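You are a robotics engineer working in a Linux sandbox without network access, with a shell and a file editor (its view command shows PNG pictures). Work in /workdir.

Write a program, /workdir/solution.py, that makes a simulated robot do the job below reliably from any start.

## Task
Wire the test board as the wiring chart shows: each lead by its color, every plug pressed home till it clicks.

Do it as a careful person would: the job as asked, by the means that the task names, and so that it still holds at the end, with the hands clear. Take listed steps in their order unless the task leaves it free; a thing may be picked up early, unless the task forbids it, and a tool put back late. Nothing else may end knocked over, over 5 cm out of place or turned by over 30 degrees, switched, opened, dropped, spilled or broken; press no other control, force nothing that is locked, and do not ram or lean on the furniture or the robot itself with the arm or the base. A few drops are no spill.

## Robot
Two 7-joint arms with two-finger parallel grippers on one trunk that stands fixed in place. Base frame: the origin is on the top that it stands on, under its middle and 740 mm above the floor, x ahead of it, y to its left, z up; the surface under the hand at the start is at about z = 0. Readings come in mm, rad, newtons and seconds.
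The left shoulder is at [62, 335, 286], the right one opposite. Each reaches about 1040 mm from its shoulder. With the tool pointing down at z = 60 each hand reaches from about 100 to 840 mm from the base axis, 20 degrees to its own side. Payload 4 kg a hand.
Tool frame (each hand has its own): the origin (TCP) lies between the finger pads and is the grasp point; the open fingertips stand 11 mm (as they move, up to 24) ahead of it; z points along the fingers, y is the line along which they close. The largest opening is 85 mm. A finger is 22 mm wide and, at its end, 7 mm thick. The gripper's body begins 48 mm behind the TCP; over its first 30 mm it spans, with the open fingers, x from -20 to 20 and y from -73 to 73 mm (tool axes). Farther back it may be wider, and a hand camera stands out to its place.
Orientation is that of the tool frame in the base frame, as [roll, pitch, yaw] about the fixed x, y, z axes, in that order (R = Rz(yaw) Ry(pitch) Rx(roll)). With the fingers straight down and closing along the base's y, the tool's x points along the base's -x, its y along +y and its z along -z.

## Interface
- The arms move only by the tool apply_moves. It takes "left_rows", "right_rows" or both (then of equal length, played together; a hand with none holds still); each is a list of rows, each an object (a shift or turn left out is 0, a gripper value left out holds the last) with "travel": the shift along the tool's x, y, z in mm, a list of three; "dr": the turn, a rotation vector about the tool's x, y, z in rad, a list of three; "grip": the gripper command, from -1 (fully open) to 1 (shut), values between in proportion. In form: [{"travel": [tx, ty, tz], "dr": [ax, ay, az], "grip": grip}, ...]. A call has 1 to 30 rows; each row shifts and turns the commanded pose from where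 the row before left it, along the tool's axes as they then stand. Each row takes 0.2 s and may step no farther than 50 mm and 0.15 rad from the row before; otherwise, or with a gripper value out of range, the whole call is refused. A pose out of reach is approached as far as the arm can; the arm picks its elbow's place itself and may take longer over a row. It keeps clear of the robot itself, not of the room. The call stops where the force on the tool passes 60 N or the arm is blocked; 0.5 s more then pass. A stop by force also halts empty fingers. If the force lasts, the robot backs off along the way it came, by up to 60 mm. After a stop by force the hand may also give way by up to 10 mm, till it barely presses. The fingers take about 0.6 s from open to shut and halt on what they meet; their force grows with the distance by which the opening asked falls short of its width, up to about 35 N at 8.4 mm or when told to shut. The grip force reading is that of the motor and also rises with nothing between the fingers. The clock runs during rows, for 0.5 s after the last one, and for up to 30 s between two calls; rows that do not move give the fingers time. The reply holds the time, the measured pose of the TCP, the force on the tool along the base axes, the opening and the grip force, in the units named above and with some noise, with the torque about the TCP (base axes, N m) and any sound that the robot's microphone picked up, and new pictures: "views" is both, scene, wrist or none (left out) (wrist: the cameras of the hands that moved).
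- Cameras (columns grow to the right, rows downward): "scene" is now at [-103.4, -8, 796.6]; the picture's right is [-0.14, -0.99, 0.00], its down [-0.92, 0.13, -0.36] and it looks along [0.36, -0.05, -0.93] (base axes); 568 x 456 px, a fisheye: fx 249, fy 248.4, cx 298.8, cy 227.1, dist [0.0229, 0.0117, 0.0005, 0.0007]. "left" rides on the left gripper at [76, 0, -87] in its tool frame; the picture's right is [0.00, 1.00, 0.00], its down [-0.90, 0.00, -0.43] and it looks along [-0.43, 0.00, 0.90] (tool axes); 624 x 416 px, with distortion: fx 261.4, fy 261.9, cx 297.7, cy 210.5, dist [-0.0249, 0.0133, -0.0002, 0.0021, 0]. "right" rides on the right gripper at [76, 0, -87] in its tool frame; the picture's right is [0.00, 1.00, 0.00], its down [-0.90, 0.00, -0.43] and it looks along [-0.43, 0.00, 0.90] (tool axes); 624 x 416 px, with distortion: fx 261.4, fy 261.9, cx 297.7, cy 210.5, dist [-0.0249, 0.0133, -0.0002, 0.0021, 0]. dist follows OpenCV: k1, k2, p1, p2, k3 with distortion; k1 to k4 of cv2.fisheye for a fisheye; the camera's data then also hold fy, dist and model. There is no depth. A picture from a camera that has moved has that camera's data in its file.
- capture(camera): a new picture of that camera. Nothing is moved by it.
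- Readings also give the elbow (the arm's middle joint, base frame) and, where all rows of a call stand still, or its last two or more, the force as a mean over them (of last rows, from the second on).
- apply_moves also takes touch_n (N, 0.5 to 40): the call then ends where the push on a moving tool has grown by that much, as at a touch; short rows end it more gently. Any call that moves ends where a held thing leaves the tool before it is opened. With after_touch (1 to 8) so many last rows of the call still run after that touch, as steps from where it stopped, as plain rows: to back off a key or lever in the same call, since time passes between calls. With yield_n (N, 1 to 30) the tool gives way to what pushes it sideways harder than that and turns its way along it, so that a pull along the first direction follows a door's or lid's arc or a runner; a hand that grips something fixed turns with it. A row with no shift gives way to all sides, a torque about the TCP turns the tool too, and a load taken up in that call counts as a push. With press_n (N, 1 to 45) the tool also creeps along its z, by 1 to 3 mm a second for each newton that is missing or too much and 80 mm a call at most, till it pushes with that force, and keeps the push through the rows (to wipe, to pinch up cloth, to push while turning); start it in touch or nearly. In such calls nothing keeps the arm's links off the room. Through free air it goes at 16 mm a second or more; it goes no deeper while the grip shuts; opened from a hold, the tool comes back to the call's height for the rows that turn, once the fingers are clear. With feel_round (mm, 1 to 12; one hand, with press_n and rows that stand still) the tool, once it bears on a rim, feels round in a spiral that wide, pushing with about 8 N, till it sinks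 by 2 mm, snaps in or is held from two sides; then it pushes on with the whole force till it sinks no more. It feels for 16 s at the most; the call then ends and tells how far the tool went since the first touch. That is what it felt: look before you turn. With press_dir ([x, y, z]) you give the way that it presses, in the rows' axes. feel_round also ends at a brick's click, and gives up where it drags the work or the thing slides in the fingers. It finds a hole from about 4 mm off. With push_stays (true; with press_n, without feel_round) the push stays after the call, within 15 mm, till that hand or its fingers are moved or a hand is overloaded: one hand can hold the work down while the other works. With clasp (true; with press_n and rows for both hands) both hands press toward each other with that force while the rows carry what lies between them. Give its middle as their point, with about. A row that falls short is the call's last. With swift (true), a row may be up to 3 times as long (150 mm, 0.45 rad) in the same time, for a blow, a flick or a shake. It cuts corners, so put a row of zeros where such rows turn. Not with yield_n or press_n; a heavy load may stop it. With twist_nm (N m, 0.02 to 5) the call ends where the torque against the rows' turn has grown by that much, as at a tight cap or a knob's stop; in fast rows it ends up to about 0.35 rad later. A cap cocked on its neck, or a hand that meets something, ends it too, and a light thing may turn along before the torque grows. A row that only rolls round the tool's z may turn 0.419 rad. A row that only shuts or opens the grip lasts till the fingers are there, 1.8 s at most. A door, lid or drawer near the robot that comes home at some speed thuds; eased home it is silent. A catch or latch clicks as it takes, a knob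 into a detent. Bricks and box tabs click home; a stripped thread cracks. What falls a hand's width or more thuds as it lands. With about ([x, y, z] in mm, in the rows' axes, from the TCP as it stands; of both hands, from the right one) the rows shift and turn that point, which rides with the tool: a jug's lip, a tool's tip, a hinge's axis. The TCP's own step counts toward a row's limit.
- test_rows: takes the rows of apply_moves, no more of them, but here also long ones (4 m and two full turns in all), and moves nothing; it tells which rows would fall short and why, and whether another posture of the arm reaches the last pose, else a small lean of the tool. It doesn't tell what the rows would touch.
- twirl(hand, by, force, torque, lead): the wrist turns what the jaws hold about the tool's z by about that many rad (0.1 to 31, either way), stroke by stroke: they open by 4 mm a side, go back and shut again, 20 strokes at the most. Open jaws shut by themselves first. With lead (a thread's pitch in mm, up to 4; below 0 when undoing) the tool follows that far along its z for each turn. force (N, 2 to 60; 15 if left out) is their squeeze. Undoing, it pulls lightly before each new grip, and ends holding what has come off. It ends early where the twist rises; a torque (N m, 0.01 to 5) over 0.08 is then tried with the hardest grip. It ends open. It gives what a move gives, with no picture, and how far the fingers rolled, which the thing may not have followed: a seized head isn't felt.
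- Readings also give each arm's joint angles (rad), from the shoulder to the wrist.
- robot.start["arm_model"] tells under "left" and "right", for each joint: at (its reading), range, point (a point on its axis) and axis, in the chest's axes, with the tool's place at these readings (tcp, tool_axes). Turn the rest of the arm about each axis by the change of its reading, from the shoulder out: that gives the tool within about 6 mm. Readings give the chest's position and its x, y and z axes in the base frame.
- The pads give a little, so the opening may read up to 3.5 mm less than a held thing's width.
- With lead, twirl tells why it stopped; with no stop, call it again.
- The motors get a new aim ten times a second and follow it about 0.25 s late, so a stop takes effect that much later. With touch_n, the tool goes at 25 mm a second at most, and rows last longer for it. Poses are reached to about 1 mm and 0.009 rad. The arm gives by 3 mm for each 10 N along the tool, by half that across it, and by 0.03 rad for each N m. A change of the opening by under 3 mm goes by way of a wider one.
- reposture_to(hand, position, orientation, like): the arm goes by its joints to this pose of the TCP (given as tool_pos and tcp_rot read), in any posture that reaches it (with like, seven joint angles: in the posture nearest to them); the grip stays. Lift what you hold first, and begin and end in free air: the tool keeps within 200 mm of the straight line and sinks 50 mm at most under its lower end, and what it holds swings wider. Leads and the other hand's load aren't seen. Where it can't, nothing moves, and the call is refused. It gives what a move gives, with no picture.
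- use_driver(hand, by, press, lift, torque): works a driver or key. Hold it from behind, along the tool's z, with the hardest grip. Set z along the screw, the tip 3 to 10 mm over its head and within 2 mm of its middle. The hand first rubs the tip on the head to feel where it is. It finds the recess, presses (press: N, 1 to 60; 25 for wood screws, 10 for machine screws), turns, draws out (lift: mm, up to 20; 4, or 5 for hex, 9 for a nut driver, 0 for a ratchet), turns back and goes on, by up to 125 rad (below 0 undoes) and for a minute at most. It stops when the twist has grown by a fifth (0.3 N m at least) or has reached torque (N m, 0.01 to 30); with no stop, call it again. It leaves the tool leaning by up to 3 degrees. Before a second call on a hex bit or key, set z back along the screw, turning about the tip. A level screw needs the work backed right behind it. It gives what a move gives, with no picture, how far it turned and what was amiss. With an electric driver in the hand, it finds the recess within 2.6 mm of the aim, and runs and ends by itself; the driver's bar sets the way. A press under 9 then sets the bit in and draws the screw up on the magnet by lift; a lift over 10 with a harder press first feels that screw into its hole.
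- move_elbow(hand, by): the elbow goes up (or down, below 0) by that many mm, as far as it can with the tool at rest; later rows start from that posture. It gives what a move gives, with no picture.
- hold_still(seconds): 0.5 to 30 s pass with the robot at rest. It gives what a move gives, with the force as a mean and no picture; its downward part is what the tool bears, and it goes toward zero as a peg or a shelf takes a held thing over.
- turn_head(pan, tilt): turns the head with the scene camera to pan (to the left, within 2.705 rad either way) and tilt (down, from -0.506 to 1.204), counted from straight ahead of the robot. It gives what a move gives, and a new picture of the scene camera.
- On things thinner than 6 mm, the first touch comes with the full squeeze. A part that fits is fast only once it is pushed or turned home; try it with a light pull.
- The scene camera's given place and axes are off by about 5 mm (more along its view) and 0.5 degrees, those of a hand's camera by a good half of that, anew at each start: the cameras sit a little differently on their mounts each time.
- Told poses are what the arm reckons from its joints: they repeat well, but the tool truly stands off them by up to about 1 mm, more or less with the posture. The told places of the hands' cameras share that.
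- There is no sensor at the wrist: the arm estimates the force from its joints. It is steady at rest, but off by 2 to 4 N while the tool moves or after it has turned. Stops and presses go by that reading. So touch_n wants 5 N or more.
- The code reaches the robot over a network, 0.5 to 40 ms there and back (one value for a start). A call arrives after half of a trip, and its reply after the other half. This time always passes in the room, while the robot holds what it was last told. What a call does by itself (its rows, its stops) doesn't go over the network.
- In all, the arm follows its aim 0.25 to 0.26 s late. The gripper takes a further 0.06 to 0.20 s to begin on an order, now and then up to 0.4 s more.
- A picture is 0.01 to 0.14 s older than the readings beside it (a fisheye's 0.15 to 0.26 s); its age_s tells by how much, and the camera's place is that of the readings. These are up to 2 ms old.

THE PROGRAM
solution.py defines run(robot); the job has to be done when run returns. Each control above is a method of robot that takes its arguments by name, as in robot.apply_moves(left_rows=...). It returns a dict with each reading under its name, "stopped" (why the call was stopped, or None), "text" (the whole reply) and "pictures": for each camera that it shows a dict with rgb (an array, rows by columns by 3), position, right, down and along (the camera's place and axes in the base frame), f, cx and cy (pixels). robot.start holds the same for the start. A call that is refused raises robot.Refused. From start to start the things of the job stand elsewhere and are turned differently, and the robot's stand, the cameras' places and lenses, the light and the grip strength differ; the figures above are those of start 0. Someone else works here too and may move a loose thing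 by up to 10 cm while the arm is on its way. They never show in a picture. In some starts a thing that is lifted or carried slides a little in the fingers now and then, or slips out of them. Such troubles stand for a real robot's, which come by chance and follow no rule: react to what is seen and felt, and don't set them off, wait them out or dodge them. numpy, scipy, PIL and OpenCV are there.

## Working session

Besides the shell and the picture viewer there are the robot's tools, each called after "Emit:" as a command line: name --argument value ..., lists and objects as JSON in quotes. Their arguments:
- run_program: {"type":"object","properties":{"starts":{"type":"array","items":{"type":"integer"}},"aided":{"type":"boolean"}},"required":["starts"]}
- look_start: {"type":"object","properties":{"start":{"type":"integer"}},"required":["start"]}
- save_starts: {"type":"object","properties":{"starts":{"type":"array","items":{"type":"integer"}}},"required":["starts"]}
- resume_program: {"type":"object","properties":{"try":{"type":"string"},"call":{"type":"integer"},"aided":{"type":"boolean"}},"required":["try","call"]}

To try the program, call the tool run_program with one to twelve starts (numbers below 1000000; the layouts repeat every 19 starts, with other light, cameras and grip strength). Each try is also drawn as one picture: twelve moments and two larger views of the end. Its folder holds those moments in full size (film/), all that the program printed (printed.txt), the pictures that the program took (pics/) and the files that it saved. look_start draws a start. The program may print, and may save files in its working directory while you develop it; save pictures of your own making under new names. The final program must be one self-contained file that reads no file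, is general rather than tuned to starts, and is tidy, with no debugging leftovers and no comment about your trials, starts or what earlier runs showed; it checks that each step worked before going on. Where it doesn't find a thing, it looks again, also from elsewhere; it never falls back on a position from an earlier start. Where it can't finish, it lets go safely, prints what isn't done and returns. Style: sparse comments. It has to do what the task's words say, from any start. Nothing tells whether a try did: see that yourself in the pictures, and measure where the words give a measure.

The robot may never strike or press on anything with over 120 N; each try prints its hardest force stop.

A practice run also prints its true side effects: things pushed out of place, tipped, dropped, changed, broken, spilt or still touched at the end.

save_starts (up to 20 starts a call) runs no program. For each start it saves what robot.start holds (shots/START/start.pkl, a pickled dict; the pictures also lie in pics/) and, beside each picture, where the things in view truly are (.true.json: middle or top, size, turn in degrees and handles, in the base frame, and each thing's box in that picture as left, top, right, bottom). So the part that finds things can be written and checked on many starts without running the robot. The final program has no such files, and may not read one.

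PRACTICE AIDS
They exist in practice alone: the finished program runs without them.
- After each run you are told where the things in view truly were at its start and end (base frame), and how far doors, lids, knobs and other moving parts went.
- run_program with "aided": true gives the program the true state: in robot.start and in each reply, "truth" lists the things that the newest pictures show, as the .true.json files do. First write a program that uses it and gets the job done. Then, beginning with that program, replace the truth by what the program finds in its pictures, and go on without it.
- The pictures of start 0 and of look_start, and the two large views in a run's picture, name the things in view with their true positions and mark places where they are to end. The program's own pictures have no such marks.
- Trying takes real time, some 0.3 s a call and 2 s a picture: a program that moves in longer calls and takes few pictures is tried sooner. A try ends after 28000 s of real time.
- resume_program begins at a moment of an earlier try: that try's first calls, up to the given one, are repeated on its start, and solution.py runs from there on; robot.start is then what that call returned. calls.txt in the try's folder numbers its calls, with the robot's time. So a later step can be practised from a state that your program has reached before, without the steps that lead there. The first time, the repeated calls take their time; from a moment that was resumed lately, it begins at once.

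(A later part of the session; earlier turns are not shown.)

Emit:
run_program --starts '[305,307,308,309,310,311,312,313,327,329,330,332]' --aided true

```text
start 305: the program ran to its end; ended at 1657 s after 846 calls; force stops 0; side effects: none; picture: runs/035_start305/film.png
truly, at the start (base frame, mm): red lead middle [469.0, -347.0, 3.0]; red plug middle [357.0, -324.0, 7.0], turned -91.0 degrees; red plug middle [357.0, -366.0, 7.0], turned -91.0 degrees; yellow lead middle [281.0, 112.0, 36.0]; yellow plug middle [189.0, 182.0, 7.0], turned -116.0 degrees; yellow plug middle [205.0, 154.0, 7.0], turned -121.0 degrees; green lead middle [303.0, -240.0, 3.0]; green plug middle [192.0, -217.0, 7.0], turned -60.0 degrees; green plug middle [213.0, -253.0, 7.0], turned -60.0 degrees; blue lead middle [280.0, 256.0, 3.0]; blue plug middle [198.0, 337.0, 7.0], turned -124.0 degrees; blue plug middle [175.0, 302.0, 7.0], turned -124.0 degrees; white lead middle [479.0, -429.0, 3.0]; white plug middle [364.0, -424.0, 7.0], turned -82.0 degrees; white plug middle [370.0, -466.0, 7.0], turned -82.0 degrees; wiring chart middle [608.0, -5.0, 133.0], turned -94.0 degrees
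truly, at the end (base frame, mm): red lead middle [413.0, -47.0, 75.0]; red plug middle [324.0, -84.0, 54.0], turned -90.0 degrees; red plug middle [432.0, -58.0, 56.0], turned 121.0 degrees; yellow lead middle [323.0, 90.0, 88.0]; yellow plug middle [302.0, 10.0, 53.0], turned -89.0 degrees; yellow plug middle [315.0, 118.0, 57.0], turned 89.0 degrees; green lead middle [289.0, -119.0, 77.0]; blue lead middle [337.0, 105.0, 83.0]; blue plug middle [355.0, 40.0, 53.0], turned -91.0 degrees; blue plug middle [420.0, 117.0, 56.0], turned 90.0 degrees; white lead middle [435.0, -92.0, 113.0]; white plug middle [355.0, -53.0, 53.0], turned -90.0 degrees; green gear middle [240.0, 550.0, 6.0], turned 46.0 degrees; brass pinion middle [320.0, 560.0, 12.0], turned 29.0 degrees; black pinion middle [320.0, 500.0, 6.0], turned 80.0 degrees; red gear middle [240.0, 455.0, 6.0], turned 97.0 degrees
50 #787] inspect r green ['0.87 [ 414.4 -307.6   10.3] h105 [-0.3 -0.   1. ]']
[1550 #787]  plans ['PORT 3 r 2.9 (46, 1.3) 32 cr0.0/30']
([-0.1 -0.1  0.1] 0.99)[1570 #792]  hover 0.00 [ 414.4 -307.6   10.3] h105 [-0.3 -0.   1. ] ([415.0, -309.0, 9.0], 105.0, 77)
([-0.1  0.1  0.3] 0.98)[1572 #793]  hover 0.00 [ 414.3 -307.5   10.6] h105 [-0.3 -0.   0.9] ([415.0, -309.0, 9.0], 105.0, 77)
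([ 0.  -0.2  0. ] 1.00)[1574 #795]  hover 0.00 [ 414.4 -307.7   10.6] h105 [-0.3 -0.   0.9] ([415.0, -309.0, 9.0], 105.0, 77)
[1584 #799]  held gap 16.0 [-4.3  0.  23.7] 50.0 tilt 77 true [-4.7  0.3 24.1] 77 15.0
[1591 #801]  station [-87.7  42.   69.4] -180 w0.3
    [-4.4  0.9 -3.9] 18.6 lag 5.4    [-8.8 -1.2  2.1] 19.2 lag 3.5[1604 #810]  held gap 16.0 [-10.6   0.   22.6] 10.0 tilt 35 true [-9.8  0.5 23. ] 34 90.0
[1610 #813]  held gap 16.0 [-11.    0.   22.6] 10.0 tilt 0 true [-9.8 -0.1 22.9] 1 90.0
[1613 #815]  held gap 16.0 [-10.2   0.   22.6] 12.5 tilt 2 true [-10.1   0.7  22.8] 1 90.0
[1616 #817]   push [0.4 0.7 3. ] [-0.3  0.8 -0.4] None  the force on the tool changed
[1618 #818]   push [ 0.1  0.8 -1.9] [-2.  -0.6 19. ] snap 
[1622 #821]   push [ 0.1  0.8 -2.2] [-2.5 -2.1 19.2] None 
[1632 #827] SEATED ('PORT 3', 'green')
[1643 #834] review POWER 0.82 -0.8
[1643 #834] review BATTERY 0.57 5.8
[1643 #834] review LEFT MOTOR 0.35 -0.8
[1643 #834] review PORT 2 0.72 1.0
[1643 #834] review RIGHT MOTOR 0.78 -1.0
[1643 #834] review PORT 3 0.81 0.6
[1643 #834] review PORT 5 0.81 0.0
[1643 #834] review INTAKE MOTOR 0.67 -0.2
[1643 #834] review PORT 8 0.58 -2.0
[1643 #834] review BUMP SWITCH 0.60 0.5
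All leads are wired as the chart shows.
[1656 #840] END 10 cpu 130 ['snap', 'snap', 'snap', 'snap', 'snap', 'snap', 'snap', 'snap', 'thud', 'snap', 'pop', 'snap', 'snap']
----------------------------------------------------------------------------------------------------------------------------------------------------------------------------------------------------------------------------------------------------------------------------------------------------------------------------------------------------------------------------------------------------------------------------------------------------------------------------------------------------------------------------------------------------------------------------------------------------------------------------------------------------------------------------------------------------------------------------
[10, set(), 11, 1, 1]

start 307: the program ran to its end; ended at 1179 s after 588 calls; force stops 0; side effects: none; picture: runs/035_start307/film.png
truly, at the start (base frame, mm): red lead middle [284.0, -265.0, 3.0]; red plug middle [178.0, -226.0, 7.0], turned -100.0 degrees; red plug middle [171.0, -267.0, 7.0], turned -100.0 degrees; yellow lead middle [303.0, 198.0, 12.0]; yellow plug middle [197.0, 167.0, 7.0], turned -66.0 degrees; yellow plug middle [214.0, 129.0, 7.0], turned -65.0 degrees; green lead middle [286.0, -209.0, 15.0]; green plug middle [207.0, -131.0, 7.0], turned -84.0 degrees; green plug middle [212.0, -173.0, 7.0], turned -83.0 degrees; blue lead middle [362.0, 266.0, 3.0]; blue plug middle [261.0, 322.0, 7.0], turned -109.0 degrees; blue plug middle [248.0, 282.0, 7.0], turned -109.0 degrees; white lead middle [237.0, -455.0, 3.0]; white plug middle [161.0, -369.0, 7.0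], turned -128.0 degrees; wiring chart middle [606.0, 21.0, 133.0], turned -91.0 degrees
truly, at the end (base frame, mm): red lead middle [396.0, -42.0, 75.0]; yellow lead middle [364.0, 61.0, 124.0]; yellow plug middle [302.0, 10.0, 54.0], turned -90.0 degrees; green lead middle [349.0, -66.0, 87.0]; green plug middle [302.0, -22.0, 53.0], turned 89.0 degrees; green plug middle [315.0, -183.0, 56.0], turned 90.0 degrees; blue lead middle [339.0, 116.0, 77.0]; blue plug middle [355.0, 40.0, 53.0], turned -90.0 degrees; blue plug middle [420.0, 117.0, 56.0], turned 90.0 degrees; white lead middle [340.0, -132.0, 66.0]; white plug middle [420.0, -170.0, 49.0], turned 90.0 degrees; white plug middle [355.0, -53.0, 53.0], turned -90.0 degrees; green gear middle [240.0, 550.0, 6.0], turned 46.0 degrees; brass pinion middle [320.0, 560.0, 12.0], turned 29.0 degrees; black pinion middle [320.0, 500.0, 6.0], turned 80.0 degrees; red gear middle [240.0, 455.0, 6.0], turned 97.0 degrees
 r red []
[1071 #536] inspect r red ['0.96 [ 318.4 -297.8    7.8] h45 [-0.  -0.1  1. ]']
[1071 #536]  plans ['BATTERY r 1.7 (38, 1.3) 32 cr0.0/30']
([ 0.6 -0.1  0.8] 1.00)[1082 #540]  hover 0.00 [ 318.9 -297.9    8.6] h45 [-0.  -0.1  1. ] ([318.0, -299.0, 8.0], 45.0, 86)
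([ 0.4 -0.   0.6] 1.00)[1084 #541]  hover 0.00 [ 319.3 -298.     9.2] h45 [-0.  -0.1  1. ] ([318.0, -299.0, 8.0], 45.0, 86)
([-0.3  0.1 -0.6] 1.00)[1086 #543]  hover 0.00 [ 319.  -297.9    8.6] h44 [-0.  -0.1  1. ] ([318.0, -299.0, 8.0], 45.0, 86)
[1097 #547]  held gap 16.0 [-3.9  0.  22.5] 55.0 tilt 92 true [-2.6 -0.2 22.7] 87 -46.0
[1109 #549]  station [ 78.  -55.9  73.6] -90 w0.0
    [ 0.3 -4.4 -3.7] 11.7 lag 2.0    [ 1.1 -3.7 -3.3] 12.0 lag 0.8[1121 #557]  held gap 16.0 [-5.1  0.  21. ] 5.0 tilt 30 true [-7.2 -0.4 22.8] 32 180.0
[1126 #560]  held gap 16.0 [-5.5  0.  21. ] 7.5 tilt 3 true [-7.4 -0.2 22.9] 2 180.0
[1128 #562]  held gap 16.0 [-5.9  0.  21. ] 7.5 tilt 0 true [-8.3 -0.2 22.1] 0 180.0
[1131 #564]   push [ 1.3 -0.3  6.1] [-0.3  0.3  0. ] None  the force on the tool changed
[1140 #565]   push [ 1.3 -0.4  0.8] [-0.7 -0.1  0.9] snap  it sank and bears again, or i
[1144 #568]   push [ 1.3 -0.3  0.7] [-1.7 -1.5 18.8] None 
[1153 #574] SEATED ('BATTERY', 'red')
[1164 #581] review POWER 0.88 -0.5
[1164 #581] review BATTERY 0.89 -0.4
[1164 #581] review PORT 2 0.83 1.5
[1164 #581] review LEFT MOTOR 0.82 2.0
[1164 #581] review PORT 3 0.82 0.1
[1164 #581] review RIGHT MOTOR 0.61 -1.0
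[1164 #581] review INTAKE MOTOR 0.70 0.5
[1164 #581] review PORT 5 0.56 0.5
[1164 #581] review PORT 8 0.59 0.0
[1164 #581] review BUMP SWITCH 0.75 -1.5
All leads are wired as the chart shows.
[1178 #587] END 10 cpu 88 ['snap', 'snap', 'snap', 'snap', 'snap', 'snap', 'snap', 'snap', 'snap', 'snap']
----------------------------------------------------------------------------------------------------------------------------------------------------------------------------------------------------------------------------------------------------------------------------------------------------------------------------------------------------------------------------------------------------------------------------------------------------------------------------------------------------------------------------------------------------------------------------------------------------------------------------------------------------------------------------------------------------------------------------
[10, set(), 10, 0, 0]

start 308: the program ran to its end; ended at 1096 s after 561 calls; force stops 0; side effects: none; picture: runs/035_start308/film.png
truly, at the start (base frame, mm): red lead middle [274.0, -160.0, 3.0]; red plug middle [158.0, -156.0, 7.0], turned -67.0 degrees; red plug middle [174.0, -194.0, 7.0], turned -67.0 degrees; yellow lead middle [414.0, 317.0, 3.0]; yellow plug middle [301.0, 339.0, 7.0], turned -90.0 degrees; yellow plug middle [301.0, 297.0, 7.0], turned -90.0 degrees; green lead middle [240.0, -137.0, 5.0]; green plug middle [148.0, -68.0, 7.0], turned -113.0 degrees; green plug middle [131.0, -106.0, 7.0], turned -113.0 degrees; blue lead middle [253.0, 349.0, 3.0]; white lead middle [270.0, -377.0, 3.0]; white plug middle [162.0, -337.0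, 7.0], turned -100.0 degrees; wiring chart middle [609.0, 88.0, 133.0], turned -86.0 degrees; lift motor middle [325.0, 530.0, 17.0], turned -86.0 degrees
truly, at the end (base frame, mm): red lead middle [392.0, 79.0, 80.0]; red plug middle [324.0, 17.0, 55.0], turned 150.0 degrees; red plug middle [432.0, 42.0, 56.0], turned 30.0 degrees; yellow lead middle [291.0, 177.0, 58.0]; yellow plug middle [315.0, 217.0, 56.0], turned -91.0 degrees; yellow plug middle [302.0, 110.0, 53.0], turned -91.0 degrees; green lead middle [260.0, -8.0, 73.0]; green plug middle [315.0, -83.0, 56.0], turned 91.0 degrees; green plug middle [302.0, 78.0, 53.0], turned -90.0 degrees; blue lead middle [338.0, 212.0, 77.0]; blue plug middle [355.0, 140.0, 53.0], turned -90.0 degrees; blue plug middle [420.0, 217.0, 56.0], turned 89.0 degrees; white lead middle [339.0, -33.0, 65.0]; white plug middle [420.0, -70.0, 49.0], turned 90.0 degrees; white plug middle [355.0, 47.0, 53.0], turned -90.0 degrees; green gear middle [240.0, 650.0, 6.0], turned 46.0 degrees
D ('POWER', 'red')
[990 #505] inspect r red []
[994 #507] inspect r red ['0.98 [ 179.7 -177.5    7.5] h52 [-0.  -0.1  1. ]']
[994 #507]  plans ['BATTERY r 2.0 (46, 1.3) 32 cr0.0/30']
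([0.1 0.5 0.1] 0.99)[1004 #511]  hover 0.00 [ 179.8 -176.9    7.5] h51 [-0.  -0.1  1. ] ([179.0, -177.0, 7.0], 52.0, 90)
([ 0.1 -0.   0.1] 0.98)[1006 #512]  hover 0.00 [ 179.9 -176.9    7.6] h51 [ 0.  -0.1  1. ] ([179.0, -177.0, 7.0], 52.0, 90)
([-0.3 -0.  -0.2] 1.00)[1008 #514]  hover 0.00 [ 179.6 -177.     7.4] h51 [ 0.  -0.1  1. ] ([179.0, -177.0, 7.0], 52.0, 90)
[1018 #518]  held gap 15.8 [-4.1  0.  21.4] 47.5 tilt 93 true [-5.2  0.4 21.6] 89 -39.0
[1027 #520]  station [ 46.4 -39.   73.3] -180 w0.0
    [-4.7 -0.6 -2.7] 15.2 lag 4.5    [-9.8 -2.6  1.1] 15.6 lag 3.4[1041 #529]  held gap 15.8 [-6.9  0.  20.4] 10.0 tilt 35 true [-7.3  0.1 20.3] 34 90.0
[1046 #532]  held gap 15.8 [-6.9  0.  20.4] 10.0 tilt 0 true [-7.2  0.1 20.3] 1 30.0
[1048 #534]  held gap 15.8 [-6.1  0.  20.4] 10.0 tilt 0 true [-6.8  0.1 19.7] 1 30.0
[1051 #536]   push [ 0.3 -0.4  3.6] [0.  0.9 0.3] None  the force on the tool changed
[1052 #537]   push [-0.1 -0.4 -1.2] [-5.4 -4.  18.8] snap 
[1057 #540]   push [-0.  -0.5 -1.3] [-2.  -1.1 17.9] None 
[1066 #546] SEATED ('BATTERY', 'red')
[1076 #553] review BATTERY 0.92 -0.2
[1076 #553] review POWER 0.77 2.4
[1076 #553] review PORT 2 0.73 1.5
[1076 #553] review LEFT MOTOR 0.51 0.7
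[1076 #553] review PORT 3 0.87 1.0
[1076 #553] review RIGHT MOTOR 0.80 -0.5
[1076 #553] review PORT 5 0.87 0.0
[1076 #553] review INTAKE MOTOR 0.85 -0.4
[1076 #553] review BUMP SWITCH 0.67 0.0
[1076 #553] review PORT 8 0.65 -1.3
All leads are wired as the chart shows.
[1095 #560] END 10 cpu 83 ['snap', 'snap', 'snap', 'snap', 'snap', 'snap', 'snap', 'snap', 'snap', 'snap']
----------------------------------------------------------------------------------------------------------------------------------------------------------------------------------------------------------------------------------------------------------------------------------------------------------------------------------------------------------------------------------------------------------------------------------------------------------------------------------------------------------------------------------------------------------------------------------------------------------------------------------------------------------------------------------------------------------------------------
[10, set(), 10, 0, 0]

start 309: the program ran to its end; ended at 1211 s after 633 calls; force stops 0; side effects: none; picture: runs/035_start309/film.png
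truly, at the start (base frame, mm): red lead middle [465.0, -241.0, 3.0]; red plug middle [349.0, -245.0, 7.0], turned -70.0 degrees; red plug middle [364.0, -284.0, 7.0], turned -70.0 degrees; yellow lead middle [335.0, 278.0, 14.0]; yellow plug middle [242.0, 307.0, 7.0], turned -122.0 degrees; yellow plug middle [220.0, 272.0, 7.0], turned -122.0 degrees; green lead middle [228.0, -101.0, 3.0]; green plug middle [159.0, -32.0, 7.0], turned -71.0 degrees; green plug middle [172.0, -71.0, 7.0], turned -71.0 degrees; blue lead middle [342.0, 430.0, 3.0]; blue plug middle [229.0, 449.0, 7.0], turned -89.0 degrees; blue plug middle [230.0, 407.0, 7.0], turned -89.0 degrees; white lead middle [287.0, -264.0, 3.0]; white plug middle [197.0, -188.0, 7.0], turned -106.0 degrees; white plug middle [185.0, -228.0, 7.0], turned -106.0 degrees; wiring chart middle [580.0, 8.0, 133.0], turned -86.0 degrees
truly, at the end (base frame, mm): red lead middle [386.0, 95.0, 79.0]; red plug middle [324.0, 16.0, 54.0], turned -90.0 degrees; red plug middle [432.0, 42.0, 56.0], turned 31.0 degrees; yellow lead middle [366.0, 144.0, 100.0]; yellow plug middle [302.0, 110.0, 53.0], turned -90.0 degrees; yellow plug middle [315.0, 217.0, 56.0], turned 90.0 degrees; green lead middle [289.0, 10.0, 71.0]; green plug middle [302.0, 78.0, 53.0], turned 89.0 degrees; green plug middle [315.0, -83.0, 56.0], turned -91.0 degrees; blue lead middle [337.0, 212.0, 77.0]; blue plug middle [355.0, 140.0, 53.0], turned -90.0 degrees; blue plug middle [420.0, 217.0, 56.0], turned 90.0 degrees; white lead middle [357.0, -51.0, 93.0]; white plug middle [355.0, 47.0, 53.0], turned 90.0 degrees; white plug middle [420.0, -70.0, 49.0], turned 90.0 degrees; green gear middle [240.0, 650.0, 6.0], turned 46.0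 degrees
ct r green ['0.91 [ 315.8 -288.1    8.1] h172 [ 0. -0.  1.]']
[1098 #570]  plans ['PORT 3 l 4.4 (22, 1.3) 32 cr0.0/30']
([-1.7 -3.7  0.3] 1.00)[1126 #582]  hover 0.00 [ 314.1 -291.8    8.5] h172 [-0.1 -0.   1. ] ([316.0, -289.0, 7.0], 172.0, 90)
([ 1.5  0.2 -0.2] 0.86)[1127 #583]  hover 0.00 [ 315.6 -291.6    8.3] h173 [0.1 0.  1. ] ([316.0, -289.0, 7.0], 172.0, 90)
([-0.5 -0.1  0.3] 0.86)[1130 #585]  hover 0.00 [ 315.1 -291.7    8.6] h172 [0.1 0.  1. ] ([316.0, -289.0, 7.0], 172.0, 90)
[1138 #589]  held gap 16.0 [-1.2  0.  22.2] 67.5 tilt 90 true [-0.8 -0.5 21.8] 91 83.0
[1144 #591]  station [-92.2 -63.   64.5] -180 w0.9
    [-11.1  -1.9  -2. ] 14.9 lag 6.5    [-13.9  -1.4   2. ] 15.7 lag 2.2[1158 #600]  held gap 16.0 [-10.1   0.   19.5] 17.5 tilt 42 true [-8.9 -0.7 19. ] 39 90.0
[1164 #603]  held gap 16.0 [-9.7  0.  19.5] 12.5 tilt 5 true [-8.8 -0.2 19.3] 4 90.0
[1167 #605]  held gap 16.0 [-9.3  0.  19.5] 12.5 tilt 0 true [-9.2 -0.7 19.6] 1 90.0
[1169 #607]   push [ 0.2  0.7 10.5] [-0.7  1.1  0.4] None  the force on the tool changed
[1173 #608]   push [-2.4  1.5 -1.7] [-0.7  0.6  1.2] snap  it sank and bears again, or i
[1177 #611]   push [-2.5  1.6 -1.8] [-0.4  2.2 20.1] None 
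[1186 #617] SEATED ('PORT 3', 'green')
[1197 #624] review POWER 0.57 4.8
[1197 #624] review BATTERY 0.81 -0.3
[1197 #624] review PORT 2 0.62 -1.0
[1197 #624] review LEFT MOTOR 0.61 -1.3
[1197 #624] review RIGHT MOTOR 0.58 -0.4
[1197 #624] review PORT 3 0.85 0.5
[1197 #624] review INTAKE MOTOR 0.74 -1.2
[1197 #624] review PORT 5 0.32 -0.2
[1197 #624] review PORT 8 0.69 -1.0
[1197 #624] review BUMP SWITCH 0.71 0.0
All leads are wired as the chart shows.
[1210 #630] END 10 cpu 84 ['snap', 'snap', 'snap', 'snap', 'snap', 'snap', 'snap', 'snap', 'snap', 'pop', 'snap', 'snap']
----------------------------------------------------------------------------------------------------------------------------------------------------------------------------------------------------------------------------------------------------------------------------------------------------------------------------------------------------------------------------------------------------------------------------------------------------------------------------------------------------------------------------------------------------------------------------------------------------------------------------------------------------------------------------------------------------------------------------
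[10, set(), 11, 1, 0]

start 310: the program ran to its end; ended at 1180 s after 604 calls; force stops 0; side effects: none; picture: runs/035_start310/film.png
truly, at the start (base frame, mm): red lead middle [349.0, -417.0, 3.0]; red plug middle [238.0, -395.0, 7.0], turned -91.0 degrees; red plug middle [237.0, -437.0, 7.0], turned -91.0 degrees; yellow lead middle [339.0, 166.0, 3.0]; yellow plug middle [230.0, 198.0, 7.0], turned -98.0 degrees; yellow plug middle [224.0, 157.0, 7.0], turned -98.0 degrees; green lead middle [148.0, -285.0, 3.0]; green plug middle [125.0, -171.0, 7.0], turned -128.0 degrees; green plug middle [99.0, -204.0, 7.0], turned -128.0 degrees; blue lead middle [155.0, 201.0, 3.0]; blue plug middle [57.0, 201.0, 7.0], turned -105.0 degrees; blue plug middle [46.0, 161.0, 7.0], turned -105.0 degrees; white lead middle [189.0, -462.0, 3.0]; wiring chart middle [517.0, -125.0, 133.0], turned -90.0 degrees
truly, at the end (base frame, mm): red lead middle [328.0, -102.0, 76.0]; red plug middle [224.0, -134.0, 54.0], turned -90.0 degrees; red plug middle [332.0, -108.0, 56.0], turned 180.0 degrees; yellow lead middle [253.0, -4.0, 71.0]; yellow plug middle [215.0, 67.0, 56.0], turned -90.0 degrees; yellow plug middle [202.0, -40.0, 53.0], turned 89.0 degrees; green lead middle [249.0, -134.0, 78.0]; green plug middle [215.0, -233.0, 56.0], turned 89.0 degrees; green plug middle [202.0, -72.0, 53.0], turned -91.0 degrees; blue lead middle [257.0, 45.0, 70.0]; blue plug middle [320.0, 67.0, 56.0], turned -90.0 degrees; blue plug middle [255.0, -10.0, 53.0], turned 89.0 degrees; white lead middle [283.0, -112.0, 77.0]; white plug middle [255.0, -103.0, 53.0], turned 89.0 degrees; white plug middle [320.0, -220.0, 49.0], turned 90.0 degrees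; black pinion middle [220.0, 450.0, 6.0], turned 80.0 degrees
GHT MOTOR', 'green')
[1084 #549] inspect r green []
[1087 #551] inspect r green ['0.97 [ 129.  -181.7   14.3] h55 [-0.4 -0.1  0.9]']
[1087 #551]  plans ['PORT 3 r 4.5 (54, 1.3) 22 cr0.0/30']
([0.2 0.1 0.2] 0.95)[1095 #555]  hover 0.00 [ 129.1 -181.5   14.5] h55 [-0.4 -0.1  0.9] ([127.0, -182.0, 13.0], 56.0, 65)
([-0.1  0.1 -0.4] 0.95)[1096 #556]  hover 0.00 [ 129.  -181.5   14.2] h55 [-0.4 -0.1  0.9] ([127.0, -182.0, 13.0], 56.0, 65)
([ 0.4 -1.5  0. ] 0.94)[1099 #558]  hover 0.00 [ 129.4 -183.    14.2] h54 [-0.1 -0.1  1. ] ([127.0, -183.0, 13.0], 54.0, 63)
[1109 #562]  held gap 16.0 [-7.   0.  20.9] 35.0 tilt 63 true [-3.9  0.4 21.6] 64 -35.0
[1115 #564]  station [102.   39.   71.8] 0 w1.5
    [2.9 1.2 0.9] 9.4 lag 1.3    [3.9 1.2 1.2] 9.5 lag 1.3[1128 #573]  held gap 16.0 [-7.6  0.  19.8] 7.5 tilt 32 true [-6.2  0.4 20.8] 32 -90.0
[1132 #576]  held gap 16.0 [-7.6  0.  19.8] 5.0 tilt 2 true [-6.1  0.3 21.1] 0 -91.0
[1134 #578]  held gap 16.0 [-6.4  0.  19.8] 7.5 tilt 3 true [-5.9  0.1 21.1] 2 -90.0
[1137 #580]   push [0.4 0.  5.6] [ 0.7 -0.4  0.8] None  the force on the tool changed
[1139 #581]   push [ 0.5 -0.  -0.5] [-4.1 -2.7 16.3] snap 
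[1143 #584]   push [ 0.6 -0.1  0.1] [-2.3 -2.1 20.3] None 
[1153 #590] SEATED ('PORT 3', 'green')
[1166 #597] review BATTERY 0.74 -1.5
[1166 #597] review POWER 0.74 5.5
[1166 #597] review PORT 2 0.85 2.8
[1166 #597] review LEFT MOTOR 0.76 0.3
[1166 #597] review PORT 3 0.61 7.7
[1166 #597] review RIGHT MOTOR 0.81 1.1
[1166 #597] review PORT 5 0.65 0.1
[1166 #597] review INTAKE MOTOR 0.87 -0.4
[1166 #597] review PORT 8 0.62 -1.2
[1166 #597] review BUMP SWITCH 0.58 0.4
All leads are wired as the chart shows.
[1179 #603] END 10 cpu 86 ['snap', 'snap', 'snap', 'snap', 'snap', 'snap', 'snap', 'snap', 'snap', 'snap']
----------------------------------------------------------------------------------------------------------------------------------------------------------------------------------------------------------------------------------------------------------------------------------------------------------------------------------------------------------------------------------------------------------------------------------------------------------------------------------------------------------------------------------------------------------------------------------------------------------------------------------------------------------------------------------------------------------------------------
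[10, set(), 10, 0, 0]

start 311: the program ran to its end; ended at 1062 s after 540 calls; force stops 0; side effects: none; picture: runs/035_start311/film.png
truly, at the start (base frame, mm): red lead middle [268.0, -340.0, 3.0]; red plug middle [167.0, -286.0, 7.0], turned -105.0 degrees; red plug middle [155.0, -327.0, 7.0], turned -107.0 degrees; yellow lead middle [234.0, 198.0, 3.0]; yellow plug middle [142.0, 229.0, 7.0], turned -126.0 degrees; yellow plug middle [117.0, 195.0, 7.0], turned -126.0 degrees; green lead middle [366.0, -311.0, 3.0]; green plug middle [268.0, -248.0, 7.0], turned -114.0 degrees; green plug middle [255.0, -288.0, 7.0], turned -112.0 degrees; blue lead middle [391.0, 325.0, 3.0]; blue plug middle [285.0, 370.0, 7.0], turned -103.0 degrees; blue plug middle [276.0, 329.0, 7.0], turned -103.0 degrees; white lead middle [410.0, -393.0, 3.0]; white plug middle [296.0, -411.0, 7.0], turned -70.0 degrees; white plug middle [310.0, -451.0, 7.0], turned -70.0 degrees; wiring chart middle [615.0, -119.0, 133.0], turned -93.0 degrees
truly, at the end (base frame, mm): red lead middle [404.0, -46.0, 79.0]; red plug middle [324.0, -84.0, 55.0], turned -150.0 degrees; red plug middle [432.0, -58.0, 57.0], turned 120.0 degrees; yellow lead middle [309.0, 42.0, 72.0]; yellow plug middle [315.0, 117.0, 56.0], turned 90.0 degrees; yellow plug middle [301.0, 10.0, 55.0], turned 90.0 degrees; green lead middle [326.0, -58.0, 80.0]; green plug middle [302.0, -22.0, 53.0], turned 92.0 degrees; green plug middle [315.0, -183.0, 56.0], turned 90.0 degrees; blue lead middle [349.0, 128.0, 80.0]; blue plug middle [355.0, 40.0, 53.0], turned -90.0 degrees; blue plug middle [420.0, 117.0, 56.0], turned 90.0 degrees; white lead middle [355.0, -93.0, 66.0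]; white plug middle [420.0, -170.0, 49.0], turned 90.0 degrees; white plug middle [355.0, -53.0, 53.0], turned 90.0 degrees; green gear middle [240.0, 550.0, 6.0], turned 46.0 degrees
.     7.9] h121 [-0.   0.1  1. ]']
[945 #485]  plans ['PORT 3 r 3.9 (46, 1.3) 32 cr0.0/30']
([ 0.5 -0.4 -0.4] 0.97)[957 #489]  hover 0.00 [ 223.1 -259.     9.9] h-9 [-0.2  0.1  1. ] ([223.0, -259.0, 10.0], 261.0, 79)
([0.1 0.9 1.7] 0.92)[959 #490]  hover 0.00 [ 223.2 -258.1   11.6] h-4 [-0.3  0.1  0.9] ([222.0, -257.0, 9.0], 265.0, 84)
([ 0.5  2.2 -1.2] 0.99)[961 #492]  hover 0.00 [ 223.7 -255.9   10.4] h-8 [-0.2 -0.2  1. ] ([222.0, -257.0, 9.0], 265.0, 83)
[972 #496]  held gap 14.1 [-4.1  0.  22.1] 57.5 tilt 85 true [-4.4 -0.4 23.9] 83 172.0
[979 #499]  station [99.5 39.  67.2] 0 w1.5
    [ 2.2  2.5 -3.5] 7.7 lag 1.7    [ 3.2  3.  -3.6] 7.3 lag 1.2[992 #508]  held gap 14.1 [-7.2  0.  19.8] 12.5 tilt 38 true [-8.3  0.2 22.7] 38 179.0
[1000 #511]  held gap 14.1 [-7.6  0.  19.8] 12.5 tilt 0 true [-7.9  0.  22. ] 1 90.0
[1002 #513]  held gap 14.1 [-7.6  0.  19.8] 10.0 tilt 2 true [-8.4  0.2 22.9] 1 90.0
[1005 #515]   push [-0.6 -0.8  5.1] [ 0.3  0.6 -2.1] None  the force on the tool changed
[1007 #516]   push [-0.2 -0.9  2.2] [-0.5 -3.  20. ] None 
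[1023 #517]   push [ 1.1 -0.7  0.8] [-0.2 -0.7  1.5] snap  it sank and bears again, or i
[1027 #520]   push [ 1.2 -0.8  0. ] [-2.6 -2.5 18.8] None 
[1036 #526] SEATED ('PORT 3', 'green')
[1047 #533] review BATTERY 0.82 2.0
[1047 #533] review POWER 0.45 -1.0
[1047 #533] review PORT 2 0.66 4.5
[1047 #533] review LEFT MOTOR 0.86 2.1
[1047 #533] review RIGHT MOTOR 0.76 1.6
[1047 #533] review PORT 3 0.75 0.4
[1047 #533] review INTAKE MOTOR 0.88 2.5
[1047 #533] review PORT 5 0.87 1.2
[1047 #533] review PORT 8 0.73 -0.6
[1047 #533] review BUMP SWITCH 0.74 -1.7
All leads are wired as the chart shows.
[1061 #539] END 10 cpu 74 ['snap', 'snap', 'snap', 'snap', 'snap', 'snap', 'snap', 'snap', 'thud', 'snap', 'snap']
----------------------------------------------------------------------------------------------------------------------------------------------------------------------------------------------------------------------------------------------------------------------------------------------------------------------------------------------------------------------------------------------------------------------------------------------------------------------------------------------------------------------------------------------------------------------------------------------------------------------------------------------------------------------------------------------------------------------------
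[10, set(), 10, 0, 1]

start 312: the program ran to its end; ended at 984 s after 526 calls; force stops 0; side effects: none; picture: runs/035_start312/film.png
truly, at the start (base frame, mm): red lead middle [449.0, -268.0, 3.0]; red plug middle [336.0, -256.0, 7.0], turned -86.0 degrees; red plug middle [339.0, -298.0, 7.0], turned -86.0 degrees; yellow lead middle [234.0, 291.0, 3.0]; yellow plug middle [134.0, 256.0, 7.0], turned -77.0 degrees; yellow plug middle [143.0, 215.0, 7.0], turned -77.0 degrees; green lead middle [306.0, -234.0, 3.0]; green plug middle [222.0, -155.0, 7.0], turned -123.0 degrees; green plug middle [199.0, -190.0, 7.0], turned -123.0 degrees; blue lead middle [256.0, 462.0, 3.0]; blue plug middle [161.0, 398.0, 7.0], turned -66.0 degrees; white lead middle [315.0, -308.0, 3.0]; white plug middle [219.0, -258.0, 7.0], turned -65.0 degrees; white plug middle [237.0, -296.0, 7.0], turned -65.0 degrees; wiring chart middle [614.0, 118.0, 133.0], turned -90.0 degrees; lift motor middle [325.0, 530.0, 17.0], turned -86.0 degrees
truly, at the end (base frame, mm): red lead middle [359.0, 83.0, 80.0]; red plug middle [324.0, 16.0, 54.0], turned -90.0 degrees; red plug middle [432.0, 42.0, 57.0], turned 60.0 degrees; yellow lead middle [366.0, 156.0, 88.0]; yellow plug middle [302.0, 110.0, 53.0], turned -90.0 degrees; yellow plug middle [315.0, 217.0, 56.0], turned 90.0 degrees; green lead middle [248.0, -16.0, 115.0]; blue lead middle [348.0, 226.0, 80.0]; blue plug middle [355.0, 140.0, 53.0], turned -90.0 degrees; blue plug middle [420.0, 217.0, 56.0], turned 89.0 degrees; white lead middle [421.0, 32.0, 108.0]; white plug middle [420.0, -70.0, 49.0], turned 90.0 degrees; white plug middle [355.0, 47.0, 53.0], turned 90.0 degrees; green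 gear middle [240.0, 650.0, 6.0], turned 46.0 degrees; red gear middle [240.0, 555.0, 6.0], turned 97.0 degrees; brass pinion middle [320.0, 660.0, 12.0], turned 29.0 degrees
77 #470] SEATED ('RIGHT MOTOR', 'green')
[881 #473] inspect r green []
[884 #475] inspect r green ['0.97 [ 153.6 -157.9    7.7] h-16 [-0.   0.1  1. ]']
[884 #475]  plans ['PORT 3 r 2.5 (46, 1.3) 32 cr0.0/30']
([ 0.1 -0.2 -0.4] 1.00)[896 #478]  hover 0.00 [ 153.7 -158.1    7.3] h-16 [-0.  0.  1.] ([151.0, -156.0, 7.0], -17.0, 90)
([ 0.1 -0.   0. ] 1.00)[898 #479]  hover 0.00 [ 153.8 -158.1    7.4] h-16 [-0.  0.  1.] ([151.0, -156.0, 7.0], -17.0, 90)
([0.2 0.1 0.2] 1.00)[900 #481]  hover 0.00 [ 153.9 -158.     7.6] h-16 [-0.  0.  1.] ([151.0, -156.0, 7.0], -17.0, 90)
[909 #485]  held gap 15.9 [-5.9  0.  22.8] 45.0 tilt 90 true [-4.1  0.5 23.2] 90 -107.0
[923 #488]  station [-88.2  -0.   71.1] 180 w0.4
    [-3.5  1.9 -3.3] 8.9 lag 1.1    [-3.5  1.9 -3.3] 8.9 lag 1.1[933 #495]  held gap 15.9 [-7.8  0.  23. ] 2.5 tilt 27 true [-6.8  0.8 22.7] 28 90.0
[937 #498]  held gap 15.9 [-8.2  0.  24.5] 5.0 tilt 3 true [-6.6 -0.1 23.4] 1 90.0
[940 #500]  held gap 15.9 [-8.2  0.  24.5] 7.5 tilt 3 true [-6.8  0.3 22.9] 2 90.0
[943 #502]   push [-0.4  1.   2.1] [-0.2  0.6 -2.2] None  the force on the tool changed
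[944 #503]   push [-0.8  1.3 -2.7] [-1.7 -4.5 19.8] snap 
[949 #506]   push [-0.8  1.4 -2.6] [-2.2 -3.6 20.8] None 
[958 #512] SEATED ('PORT 3', 'green')
[969 #519] review POWER 0.78 0.8
[969 #519] review BATTERY 0.90 -0.3
[969 #519] review PORT 2 0.58 2.0
[969 #519] review LEFT MOTOR 0.61 1.0
[969 #519] review PORT 3 0.76 1.6
[969 #519] review RIGHT MOTOR 0.88 -0.5
[969 #519] review PORT 5 0.33 -0.2
[969 #519] review INTAKE MOTOR 0.75 2.0
[969 #519] review PORT 8 0.80 -1.0
[969 #519] review BUMP SWITCH 0.47 -0.3
All leads are wired as the chart shows.
[983 #525] END 10 cpu 70 ['snap', 'snap', 'snap', 'snap', 'snap', 'snap', 'snap', 'snap', 'snap', 'snap']
----------------------------------------------------------------------------------------------------------------------------------------------------------------------------------------------------------------------------------------------------------------------------------------------------------------------------------------------------------------------------------------------------------------------------------------------------------------------------------------------------------------------------------------------------------------------------------------------------------------------------------------------------------------------------------------------------------------------------
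[10, set(), 10, 0, 0]

start 313: the program ran to its end; ended at 1170 s after 605 calls; force stops 0; side effects: none; picture: runs/035_start313/film.png
truly, at the start (base frame, mm): red lead middle [229.0, -326.0, 3.0]; red plug middle [130.0, -274.0, 7.0], turned -69.0 degrees; red plug middle [145.0, -314.0, 7.0], turned -69.0 degrees; yellow lead middle [285.0, 173.0, 3.0]; yellow plug middle [171.0, 191.0, 7.0], turned -88.0 degrees; yellow plug middle [172.0, 149.0, 7.0], turned -88.0 degrees; green lead middle [398.0, -299.0, 3.0]; green plug middle [281.0, -288.0, 7.0], turned -76.0 degrees; green plug middle [291.0, -329.0, 7.0], turned -76.0 degrees; blue lead middle [192.0, 159.0, 5.0]; blue plug middle [76.0, 151.0, 7.0], turned -71.0 degrees; blue plug middle [90.0, 111.0, 7.0], turned -71.0 degrees; white lead middle [267.0, -431.0, 3.0]; wiring chart middle [524.0, -48.0, 133.0], turned -89.0 degrees
truly, at the end (base frame, mm): red lead middle [339.0, -150.0, 70.0]; red plug middle [274.0, -134.0, 54.0], turned -150.0 degrees; red plug middle [382.0, -108.0, 56.0], turned 0.0 degrees; yellow lead middle [286.0, -12.0, 83.0]; yellow plug middle [252.0, -41.0, 53.0], turned -90.0 degrees; yellow plug middle [265.0, 67.0, 56.0], turned 90.0 degrees; green lead middle [230.0, -159.0, 137.0]; green plug middle [252.0, -72.0, 53.0], turned 90.0 degrees; green plug middle [265.0, -233.0, 56.0], turned 90.0 degrees; blue lead middle [376.0, 52.0, 68.0]; blue plug middle [370.0, 67.0, 56.0], turned -90.0 degrees; blue plug middle [305.0, -10.0, 53.0], turned 89.0 degrees; white lead middle [384.0, -145.0, 113.0]; white plug middle [370.0, -220.0, 49.0], turned -90.0 degrees; white plug middle [305.0, -103.0, 53.0], turned -90.0 degrees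; green gear middle [190.0, 500.0, 6.0], turned 46.0 degrees
take it.
[1056 #543] inspect r green []
[1059 #545] inspect r green ['0.92 [ 340.4 -362.     7.2] h152 [-0.  0.  1.]']
[1059 #545]  plans ['PORT 3 l 3.1 (30, 1.3) 32 cr0.0/30']
([-2.2  1.   0.1] 0.99)[1080 #554]  hover 0.00 [ 338.3 -361.1    7.3] h152 [ 0. -0.  1.] ([340.0, -363.0, 8.0], 179.0, 90)
([-0.4  0.2 -0.1] 1.00)[1082 #555]  hover 0.00 [ 337.8 -360.9    7.2] h152 [-0. -0.  1.] ([340.0, -363.0, 8.0], 179.0, 90)
([-0.3 -0.   0.3] 1.00)[1084 #557]  hover 0.00 [ 337.5 -360.9    7.5] h152 [-0. -0.  1.] ([340.0, -363.0, 8.0], 179.0, 90)
[1094 #561]  held gap 14.0 [-2.1  0.  22.6] 62.5 tilt 92 true [ 0.4  0.3 23.1] 90 -144.0
[1099 #563]  station [-91.6 -63.   64.8] 180 w0.9
    [-3.8  2.6 -2.7] 15.0 lag 4.8    [-6.7  2.6  1.3] 15.1 lag 2.0[1113 #572]  held gap 14.0 [-9.2  0.  20.7] 10.0 tilt 35 true [-7.6  0.2 22.3] 36 0.0
[1120 #575]  held gap 14.0 [-6.4  0.  20.7] 20.0 tilt 10 true [-7.7  0.4 23.4] 8 90.0
[1123 #577]  held gap 14.0 [-6.   0.  20.7] 15.0 tilt 5 true [-7.4  0.4 22.6] 2 89.0
[1126 #579]   push [ 0.4 -0.6  5.7] [ 0.5 -0.7 -1.6] None  the force on the tool changed
[1128 #580]   push [ 0.4 -0.9  0.6] [-2.6  7.6 20.3] snap 
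[1132 #583]   push [ 0.4 -0.9  0.4] [-0.9  2.5 19. ] None 
[1141 #589] SEATED ('PORT 3', 'green')
[1153 #596] review POWER 0.87 0.4
[1153 #596] review BATTERY 0.78 -0.5
[1153 #596] review LEFT MOTOR 0.75 0.5
[1153 #596] review PORT 2 0.85 2.5
[1153 #596] review RIGHT MOTOR 0.95 -1.5
[1153 #596] review PORT 3 0.70 -2.0
[1153 #596] review INTAKE MOTOR 0.92 0.1
[1153 #596] review PORT 5 0.46 -0.3
[1153 #596] review PORT 8 0.84 -1.0
[1153 #596] review BUMP SWITCH 0.88 -0.5
All leads are wired as the chart shows.
[1169 #604] END 10 cpu 87 ['snap', 'snap', 'snap', 'snap', 'snap', 'snap', 'snap', 'snap', 'snap', 'snap']
----------------------------------------------------------------------------------------------------------------------------------------------------------------------------------------------------------------------------------------------------------------------------------------------------------------------------------------------------------------------------------------------------------------------------------------------------------------------------------------------------------------------------------------------------------------------------------------------------------------------------------------------------------------------------------------------------------------------------
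[10, set(), 10, 0, 0]

start 327: the program ran to its end; ended at 1088 s after 565 calls; force stops 0; side effects: none; picture: runs/035_start327/film.png
truly, at the start (base frame, mm): red lead middle [274.0, -160.0, 3.0]; red plug middle [158.0, -156.0, 7.0], turned -67.0 degrees; red plug middle [174.0, -194.0, 7.0], turned -67.0 degrees; yellow lead middle [414.0, 317.0, 3.0]; yellow plug middle [301.0, 339.0, 7.0], turned -90.0 degrees; yellow plug middle [301.0, 297.0, 7.0], turned -90.0 degrees; green lead middle [240.0, -137.0, 5.0]; green plug middle [148.0, -68.0, 7.0], turned -113.0 degrees; green plug middle [131.0, -106.0, 7.0], turned -113.0 degrees; blue lead middle [253.0, 349.0, 3.0]; white lead middle [270.0, -377.0, 3.0]; white plug middle [162.0, -337.0, 7.0], turned -100.0 degrees; white plug middle [155.0, -379.0, 7.0], turned -100.0 degrees; wiring chart middle [609.0, 88.0, 133.0], turned -86.0 degrees; lift motor middle [325.0, 530.0, 17.0], turned -86.0 degrees
truly, at the end (base frame, mm): red lead middle [386.0, 84.0, 85.0]; red plug middle [324.0, 16.0, 54.0], turned 179.0 degrees; red plug middle [432.0, 42.0, 56.0], turned 31.0 degrees; yellow lead middle [333.0, 186.0, 67.0]; yellow plug middle [315.0, 217.0, 56.0], turned 90.0 degrees; yellow plug middle [302.0, 110.0, 53.0], turned 91.0 degrees; green lead middle [245.0, -7.0, 95.0]; green plug middle [315.0, -83.0, 56.0], turned 90.0 degrees; green plug middle [302.0, 78.0, 53.0], turned 90.0 degrees; blue lead middle [341.0, 210.0, 73.0]; blue plug middle [355.0, 140.0, 53.0], turned -89.0 degrees; blue plug middle [420.0, 217.0, 56.0], turned 90.0 degrees; white lead middle [338.0, -33.0, 64.0]; white plug middle [420.0, -70.0, 49.0], turned 90.0 degrees; white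 plug middle [355.0, 47.0, 53.0], turned -90.0 degrees; green gear middle [240.0, 650.0, 6.0], turned 46.0 degrees
509] inspect r red []
[980 #511] inspect r red ['0.96 [ 196.5 -177.5    7.3] h50 [-0. -0.  1.]']
[980 #511]  plans ['BATTERY r 2.0 (46, 1.3) 32 cr0.0/30']
([0.7 0.2 0.3] 0.98)[991 #515]  hover 0.00 [ 197.2 -177.3    7.6] h50 [ 0.  -0.1  1. ] ([196.0, -179.0, 7.0], 51.0, 90)
([-0.2  0.1  0.1] 0.97)[992 #516]  hover 0.00 [ 197.  -177.3    7.7] h49 [ 0.  -0.1  1. ] ([196.0, -179.0, 7.0], 51.0, 90)
([0.1 0.1 0.1] 0.98)[995 #518]  hover 0.00 [ 197.1 -177.2    7.8] h49 [ 0.  -0.1  1. ] ([196.0, -179.0, 7.0], 51.0, 90)
[1005 #522]  held gap 16.1 [-4.5  0.  21.7] 47.5 tilt 93 true [-3.9  0.2 22.6] 90 -40.0
[1015 #525]  station [ 46.9 -39.   73.3] 179 w0.0
    [-4.6  0.2  0. ] 12.5 lag 4.0    [-9.6 -1.2  4.2] 12.4 lag 2.1[1028 #534]  held gap 16.1 [-7.7  0.  20.5] 10.0 tilt 35 true [-7.7  0.3 20.6] 31 90.0
[1034 #537]  held gap 16.1 [-6.9  0.  20.5] 7.5 tilt 2 true [-7.   0.4 20.9] 4 30.0
[1037 #539]  held gap 16.1 [-7.3  0.  20.5] 7.5 tilt 0 true [-8.   0.5 21.6] 2 30.0
[1039 #541]   push [ 0.4 -0.4  6. ] [-1.7  0.4 -1.2] None  the force on the tool changed
[1046 #542]   push [-0.4 -0.3 -0.1] [-1.9 -0.8 -0.1] snap  it sank and bears again, or i
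[1050 #545]   push [-0.5 -0.2 -0.2] [-1.4 -2.6 18.6] None 
[1059 #551] SEATED ('BATTERY', 'red')
[1070 #558] review BATTERY 0.96 -0.8
[1070 #558] review POWER 0.79 -0.5
[1070 #558] review LEFT MOTOR 0.73 -1.5
[1070 #558] review PORT 2 0.82 1.5
[1070 #558] review RIGHT MOTOR 0.83 -1.5
[1070 #558] review PORT 3 0.87 0.5
[1070 #558] review INTAKE MOTOR 0.89 -1.5
[1070 #558] review PORT 5 0.58 -1.0
[1070 #558] review PORT 8 0.43 -2.0
[1070 #558] review BUMP SWITCH 0.57 -1.5
All leads are wired as the chart shows.
[1087 #564] END 10 cpu 77 ['snap', 'snap', 'snap', 'snap', 'snap', 'snap', 'snap', 'snap', 'snap', 'snap']
----------------------------------------------------------------------------------------------------------------------------------------------------------------------------------------------------------------------------------------------------------------------------------------------------------------------------------------------------------------------------------------------------------------------------------------------------------------------------------------------------------------------------------------------------------------------------------------------------------------------------------------------------------------------------------------------------------------------------
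[10, set(), 10, 0, 0]

start 329: the program ran to its end; ended at 1385 s after 712 calls; force stops 0; side effects: none; picture: runs/035_start329/film.png
truly, at the start (base frame, mm): red lead middle [349.0, -417.0, 3.0]; yellow lead middle [339.0, 167.0, 3.0]; yellow plug middle [230.0, 198.0, 7.0], turned -98.0 degrees; yellow plug middle [224.0, 157.0, 7.0], turned -98.0 degrees; green lead middle [148.0, -285.0, 3.0]; green plug middle [125.0, -171.0, 7.0], turned -128.0 degrees; green plug middle [99.0, -204.0, 7.0], turned -128.0 degrees; blue lead middle [155.0, 201.0, 3.0]; blue plug middle [57.0, 201.0, 7.0], turned -105.0 degrees; blue plug middle [46.0, 161.0, 7.0], turned -105.0 degrees; white lead middle [189.0, -462.0, 3.0]; wiring chart middle [517.0, -125.0, 133.0], turned -90.0 degrees
truly, at the end (base frame, mm): red lead middle [295.0, -182.0, 76.0]; red plug middle [224.0, -134.0, 54.0], turned 180.0 degrees; red plug middle [332.0, -108.0, 56.0], turned -90.0 degrees; yellow lead middle [236.0, -11.0, 90.0]; yellow plug middle [215.0, 67.0, 56.0], turned -90.0 degrees; yellow plug middle [202.0, -40.0, 53.0], turned 90.0 degrees; green lead middle [255.0, -133.0, 99.0]; green plug middle [215.0, -233.0, 56.0], turned 90.0 degrees; green plug middle [202.0, -72.0, 53.0], turned -90.0 degrees; blue lead middle [326.0, -10.0, 70.0]; blue plug middle [320.0, 67.0, 56.0], turned 90.0 degrees; blue plug middle [255.0, -10.0, 53.0], turned -89.0 degrees; white lead middle [336.0, -142.0, 89.0]; white plug middle [255.0, -103.0, 53.0], turned -90.0 degrees; white plug middle [320.0, -220.0, 49.0], turned 90.0 degrees; black pinion middle [220.0, 450.0, 6.0], turned 80.0 degrees
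en')
[1290 #658] inspect r green []
[1293 #660] inspect r green ['0.97 [  74.6 -182.1   10.5] h50 [-0.2 -0.1  1. ]']
[1293 #660]  plans ['PORT 3 r 2.8 (46, 1.3) 32 cr0.0/30']
([0.2 0.1 0.3] 0.99)[1301 #664]  hover 0.00 [  74.7 -182.    10.8] h50 [-0.2 -0.1  1. ] ([73.0, -184.0, 10.0], 50.0, 75)
([ 0.1  0.4 -0.2] 0.98)[1302 #665]  hover 0.00 [  74.8 -181.6   10.5] h49 [-0.2 -0.1  1. ] ([73.0, -184.0, 10.0], 50.0, 75)
([-0.  -0.4  0.5] 0.97)[1304 #667]  hover 0.00 [  74.8 -182.1   11. ] h49 [-0.2 -0.1  1. ] ([73.0, -184.0, 10.0], 50.0, 75)
[1314 #671]  held gap 16.0 [-6.1  0.  23.4] 47.5 tilt 79 true [-3.1 -0.2 23.2] 74 -40.0
[1321 #673]  station [97.9 39.  73.3] 0 w1.5
    [ 4.2 -0.7 -0.6] 8.5 lag 2.1    [ 6.4  0.2 -0.1] 9.1 lag 1.1[1332 #681]  held gap 16.0 [-6.8  0.  21.9] 7.5 tilt 33 true [-6.3 -0.2 23.6] 32 -90.0
[1337 #684]  held gap 16.0 [-6.8  0.  21.9] 7.5 tilt 0 true [-6.6  0.  23.8] 1 -90.0
[1339 #686]  held gap 16.0 [-6.8  0.  21.9] 7.5 tilt 0 true [-6.2  0.1 23.4] 1 -90.0
[1342 #688]   push [-0.2  0.2  4.4] [ 0. -1. -2.] None  the force on the tool changed
[1343 #689]   push [-0.4  0.1 -0.5] [-3.  -4.9 21. ] snap 
[1348 #692]   push [-0.4  0.1 -0.5] [-0.8 -2.6 17.4] None 
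[1357 #698] SEATED ('PORT 3', 'green')
[1370 #705] review BATTERY 0.71 1.2
[1370 #705] review POWER 0.84 0.7
[1370 #705] review LEFT MOTOR 0.89 1.0
[1370 #705] review PORT 2 0.86 2.1
[1370 #705] review RIGHT MOTOR 0.81 1.7
[1370 #705] review PORT 3 0.74 3.0
[1370 #705] review PORT 5 0.55 -1.0
[1370 #705] review INTAKE MOTOR 0.88 0.0
[1370 #705] review PORT 8 0.57 -1.3
[1370 #705] review BUMP SWITCH 0.63 -1.0
All leads are wired as the chart shows.
[1384 #711] END 10 cpu 103 ['snap', 'snap', 'snap', 'pop', 'snap', 'snap', 'snap', 'snap', 'snap', 'snap', 'snap', 'snap']
----------------------------------------------------------------------------------------------------------------------------------------------------------------------------------------------------------------------------------------------------------------------------------------------------------------------------------------------------------------------------------------------------------------------------------------------------------------------------------------------------------------------------------------------------------------------------------------------------------------------------------------------------------------------------------------------------------------------------
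[10, set(), 11, 1, 0]

start 330: the program ran to its end; ended at 1129 s after 571 calls; force stops 0; side effects: none; picture: runs/035_start330/film.png
truly, at the start (base frame, mm): red lead middle [268.0, -340.0, 3.0]; red plug middle [167.0, -286.0, 7.0], turned -105.0 degrees; red plug middle [155.0, -327.0, 7.0], turned -107.0 degrees; yellow lead middle [234.0, 198.0, 3.0]; yellow plug middle [142.0, 229.0, 7.0], turned -126.0 degrees; yellow plug middle [117.0, 195.0, 7.0], turned -126.0 degrees; green lead middle [366.0, -311.0, 3.0]; green plug middle [268.0, -248.0, 7.0], turned -114.0 degrees; green plug middle [255.0, -288.0, 7.0], turned -112.0 degrees; blue lead middle [391.0, 325.0, 3.0]; blue plug middle [285.0, 370.0, 7.0], turned -103.0 degrees; blue plug middle [276.0, 329.0, 7.0], turned -103.0 degrees; white lead middle [410.0, -393.0, 3.0]; white plug middle [296.0, -411.0, 7.0], turned -70.0 degrees; white plug middle [310.0, -451.0, 7.0], turned -70.0 degrees; wiring chart middle [615.0, -119.0, 133.0], turned -93.0 degrees
truly, at the end (base frame, mm): red lead middle [412.0, -54.0, 71.0]; red plug middle [324.0, -83.0, 55.0], turned -150.0 degrees; red plug middle [431.0, -58.0, 59.0], turned 116.0 degrees; yellow lead middle [312.0, 35.0, 73.0]; yellow plug middle [315.0, 117.0, 56.0], turned 90.0 degrees; yellow plug middle [302.0, 9.0, 53.0], turned 91.0 degrees; green lead middle [257.0, -122.0, 102.0]; green plug middle [302.0, -23.0, 53.0], turned 89.0 degrees; green plug middle [315.0, -183.0, 56.0], turned 90.0 degrees; blue lead middle [338.0, 112.0, 76.0]; blue plug middle [355.0, 40.0, 53.0], turned -90.0 degrees; blue plug middle [420.0, 117.0, 56.0], turned 90.0 degrees; white lead middle [397.0, -114.0, 147.0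]; white plug middle [420.0, -170.0, 49.0], turned -90.0 degrees; white plug middle [355.0, -52.0, 53.0], turned -90.0 degrees; green gear middle [240.0, 550.0, 6.0], turned 46.0 degrees
 h-55 [ 0.  -0.1  1. ]']
[1020 #515]  plans ['PORT 3 r 3.9 (46, 1.3) 32 cr0.0/30']
([-0.5 -0.3 -0.5] 0.99)[1028 #519]  hover 0.00 [ 163.8 -112.7    7.4] h-51 [ 0.  -0.1  1. ] ([164.0, -111.0, 8.0], 236.0, 90)
([0.3 0.3 0. ] 0.99)[1029 #520]  hover 0.00 [ 164.2 -112.4    7.4] h-52 [-0.  -0.1  1. ] ([164.0, -111.0, 8.0], 236.0, 90)
([ 0.2  0.2 -0. ] 0.99)[1032 #522]  hover 0.00 [ 164.4 -112.2    7.4] h-52 [ 0.  -0.1  1. ] ([164.0, -111.0, 8.0], 236.0, 90)
[1041 #526]  held gap 14.0 [-3.9  0.  21.6] 47.5 tilt 94 true [-3.6  0.1 21.8] 90 -104.0
[1053 #530]  station [-91.2  -0.   67. ] 180 w0.5
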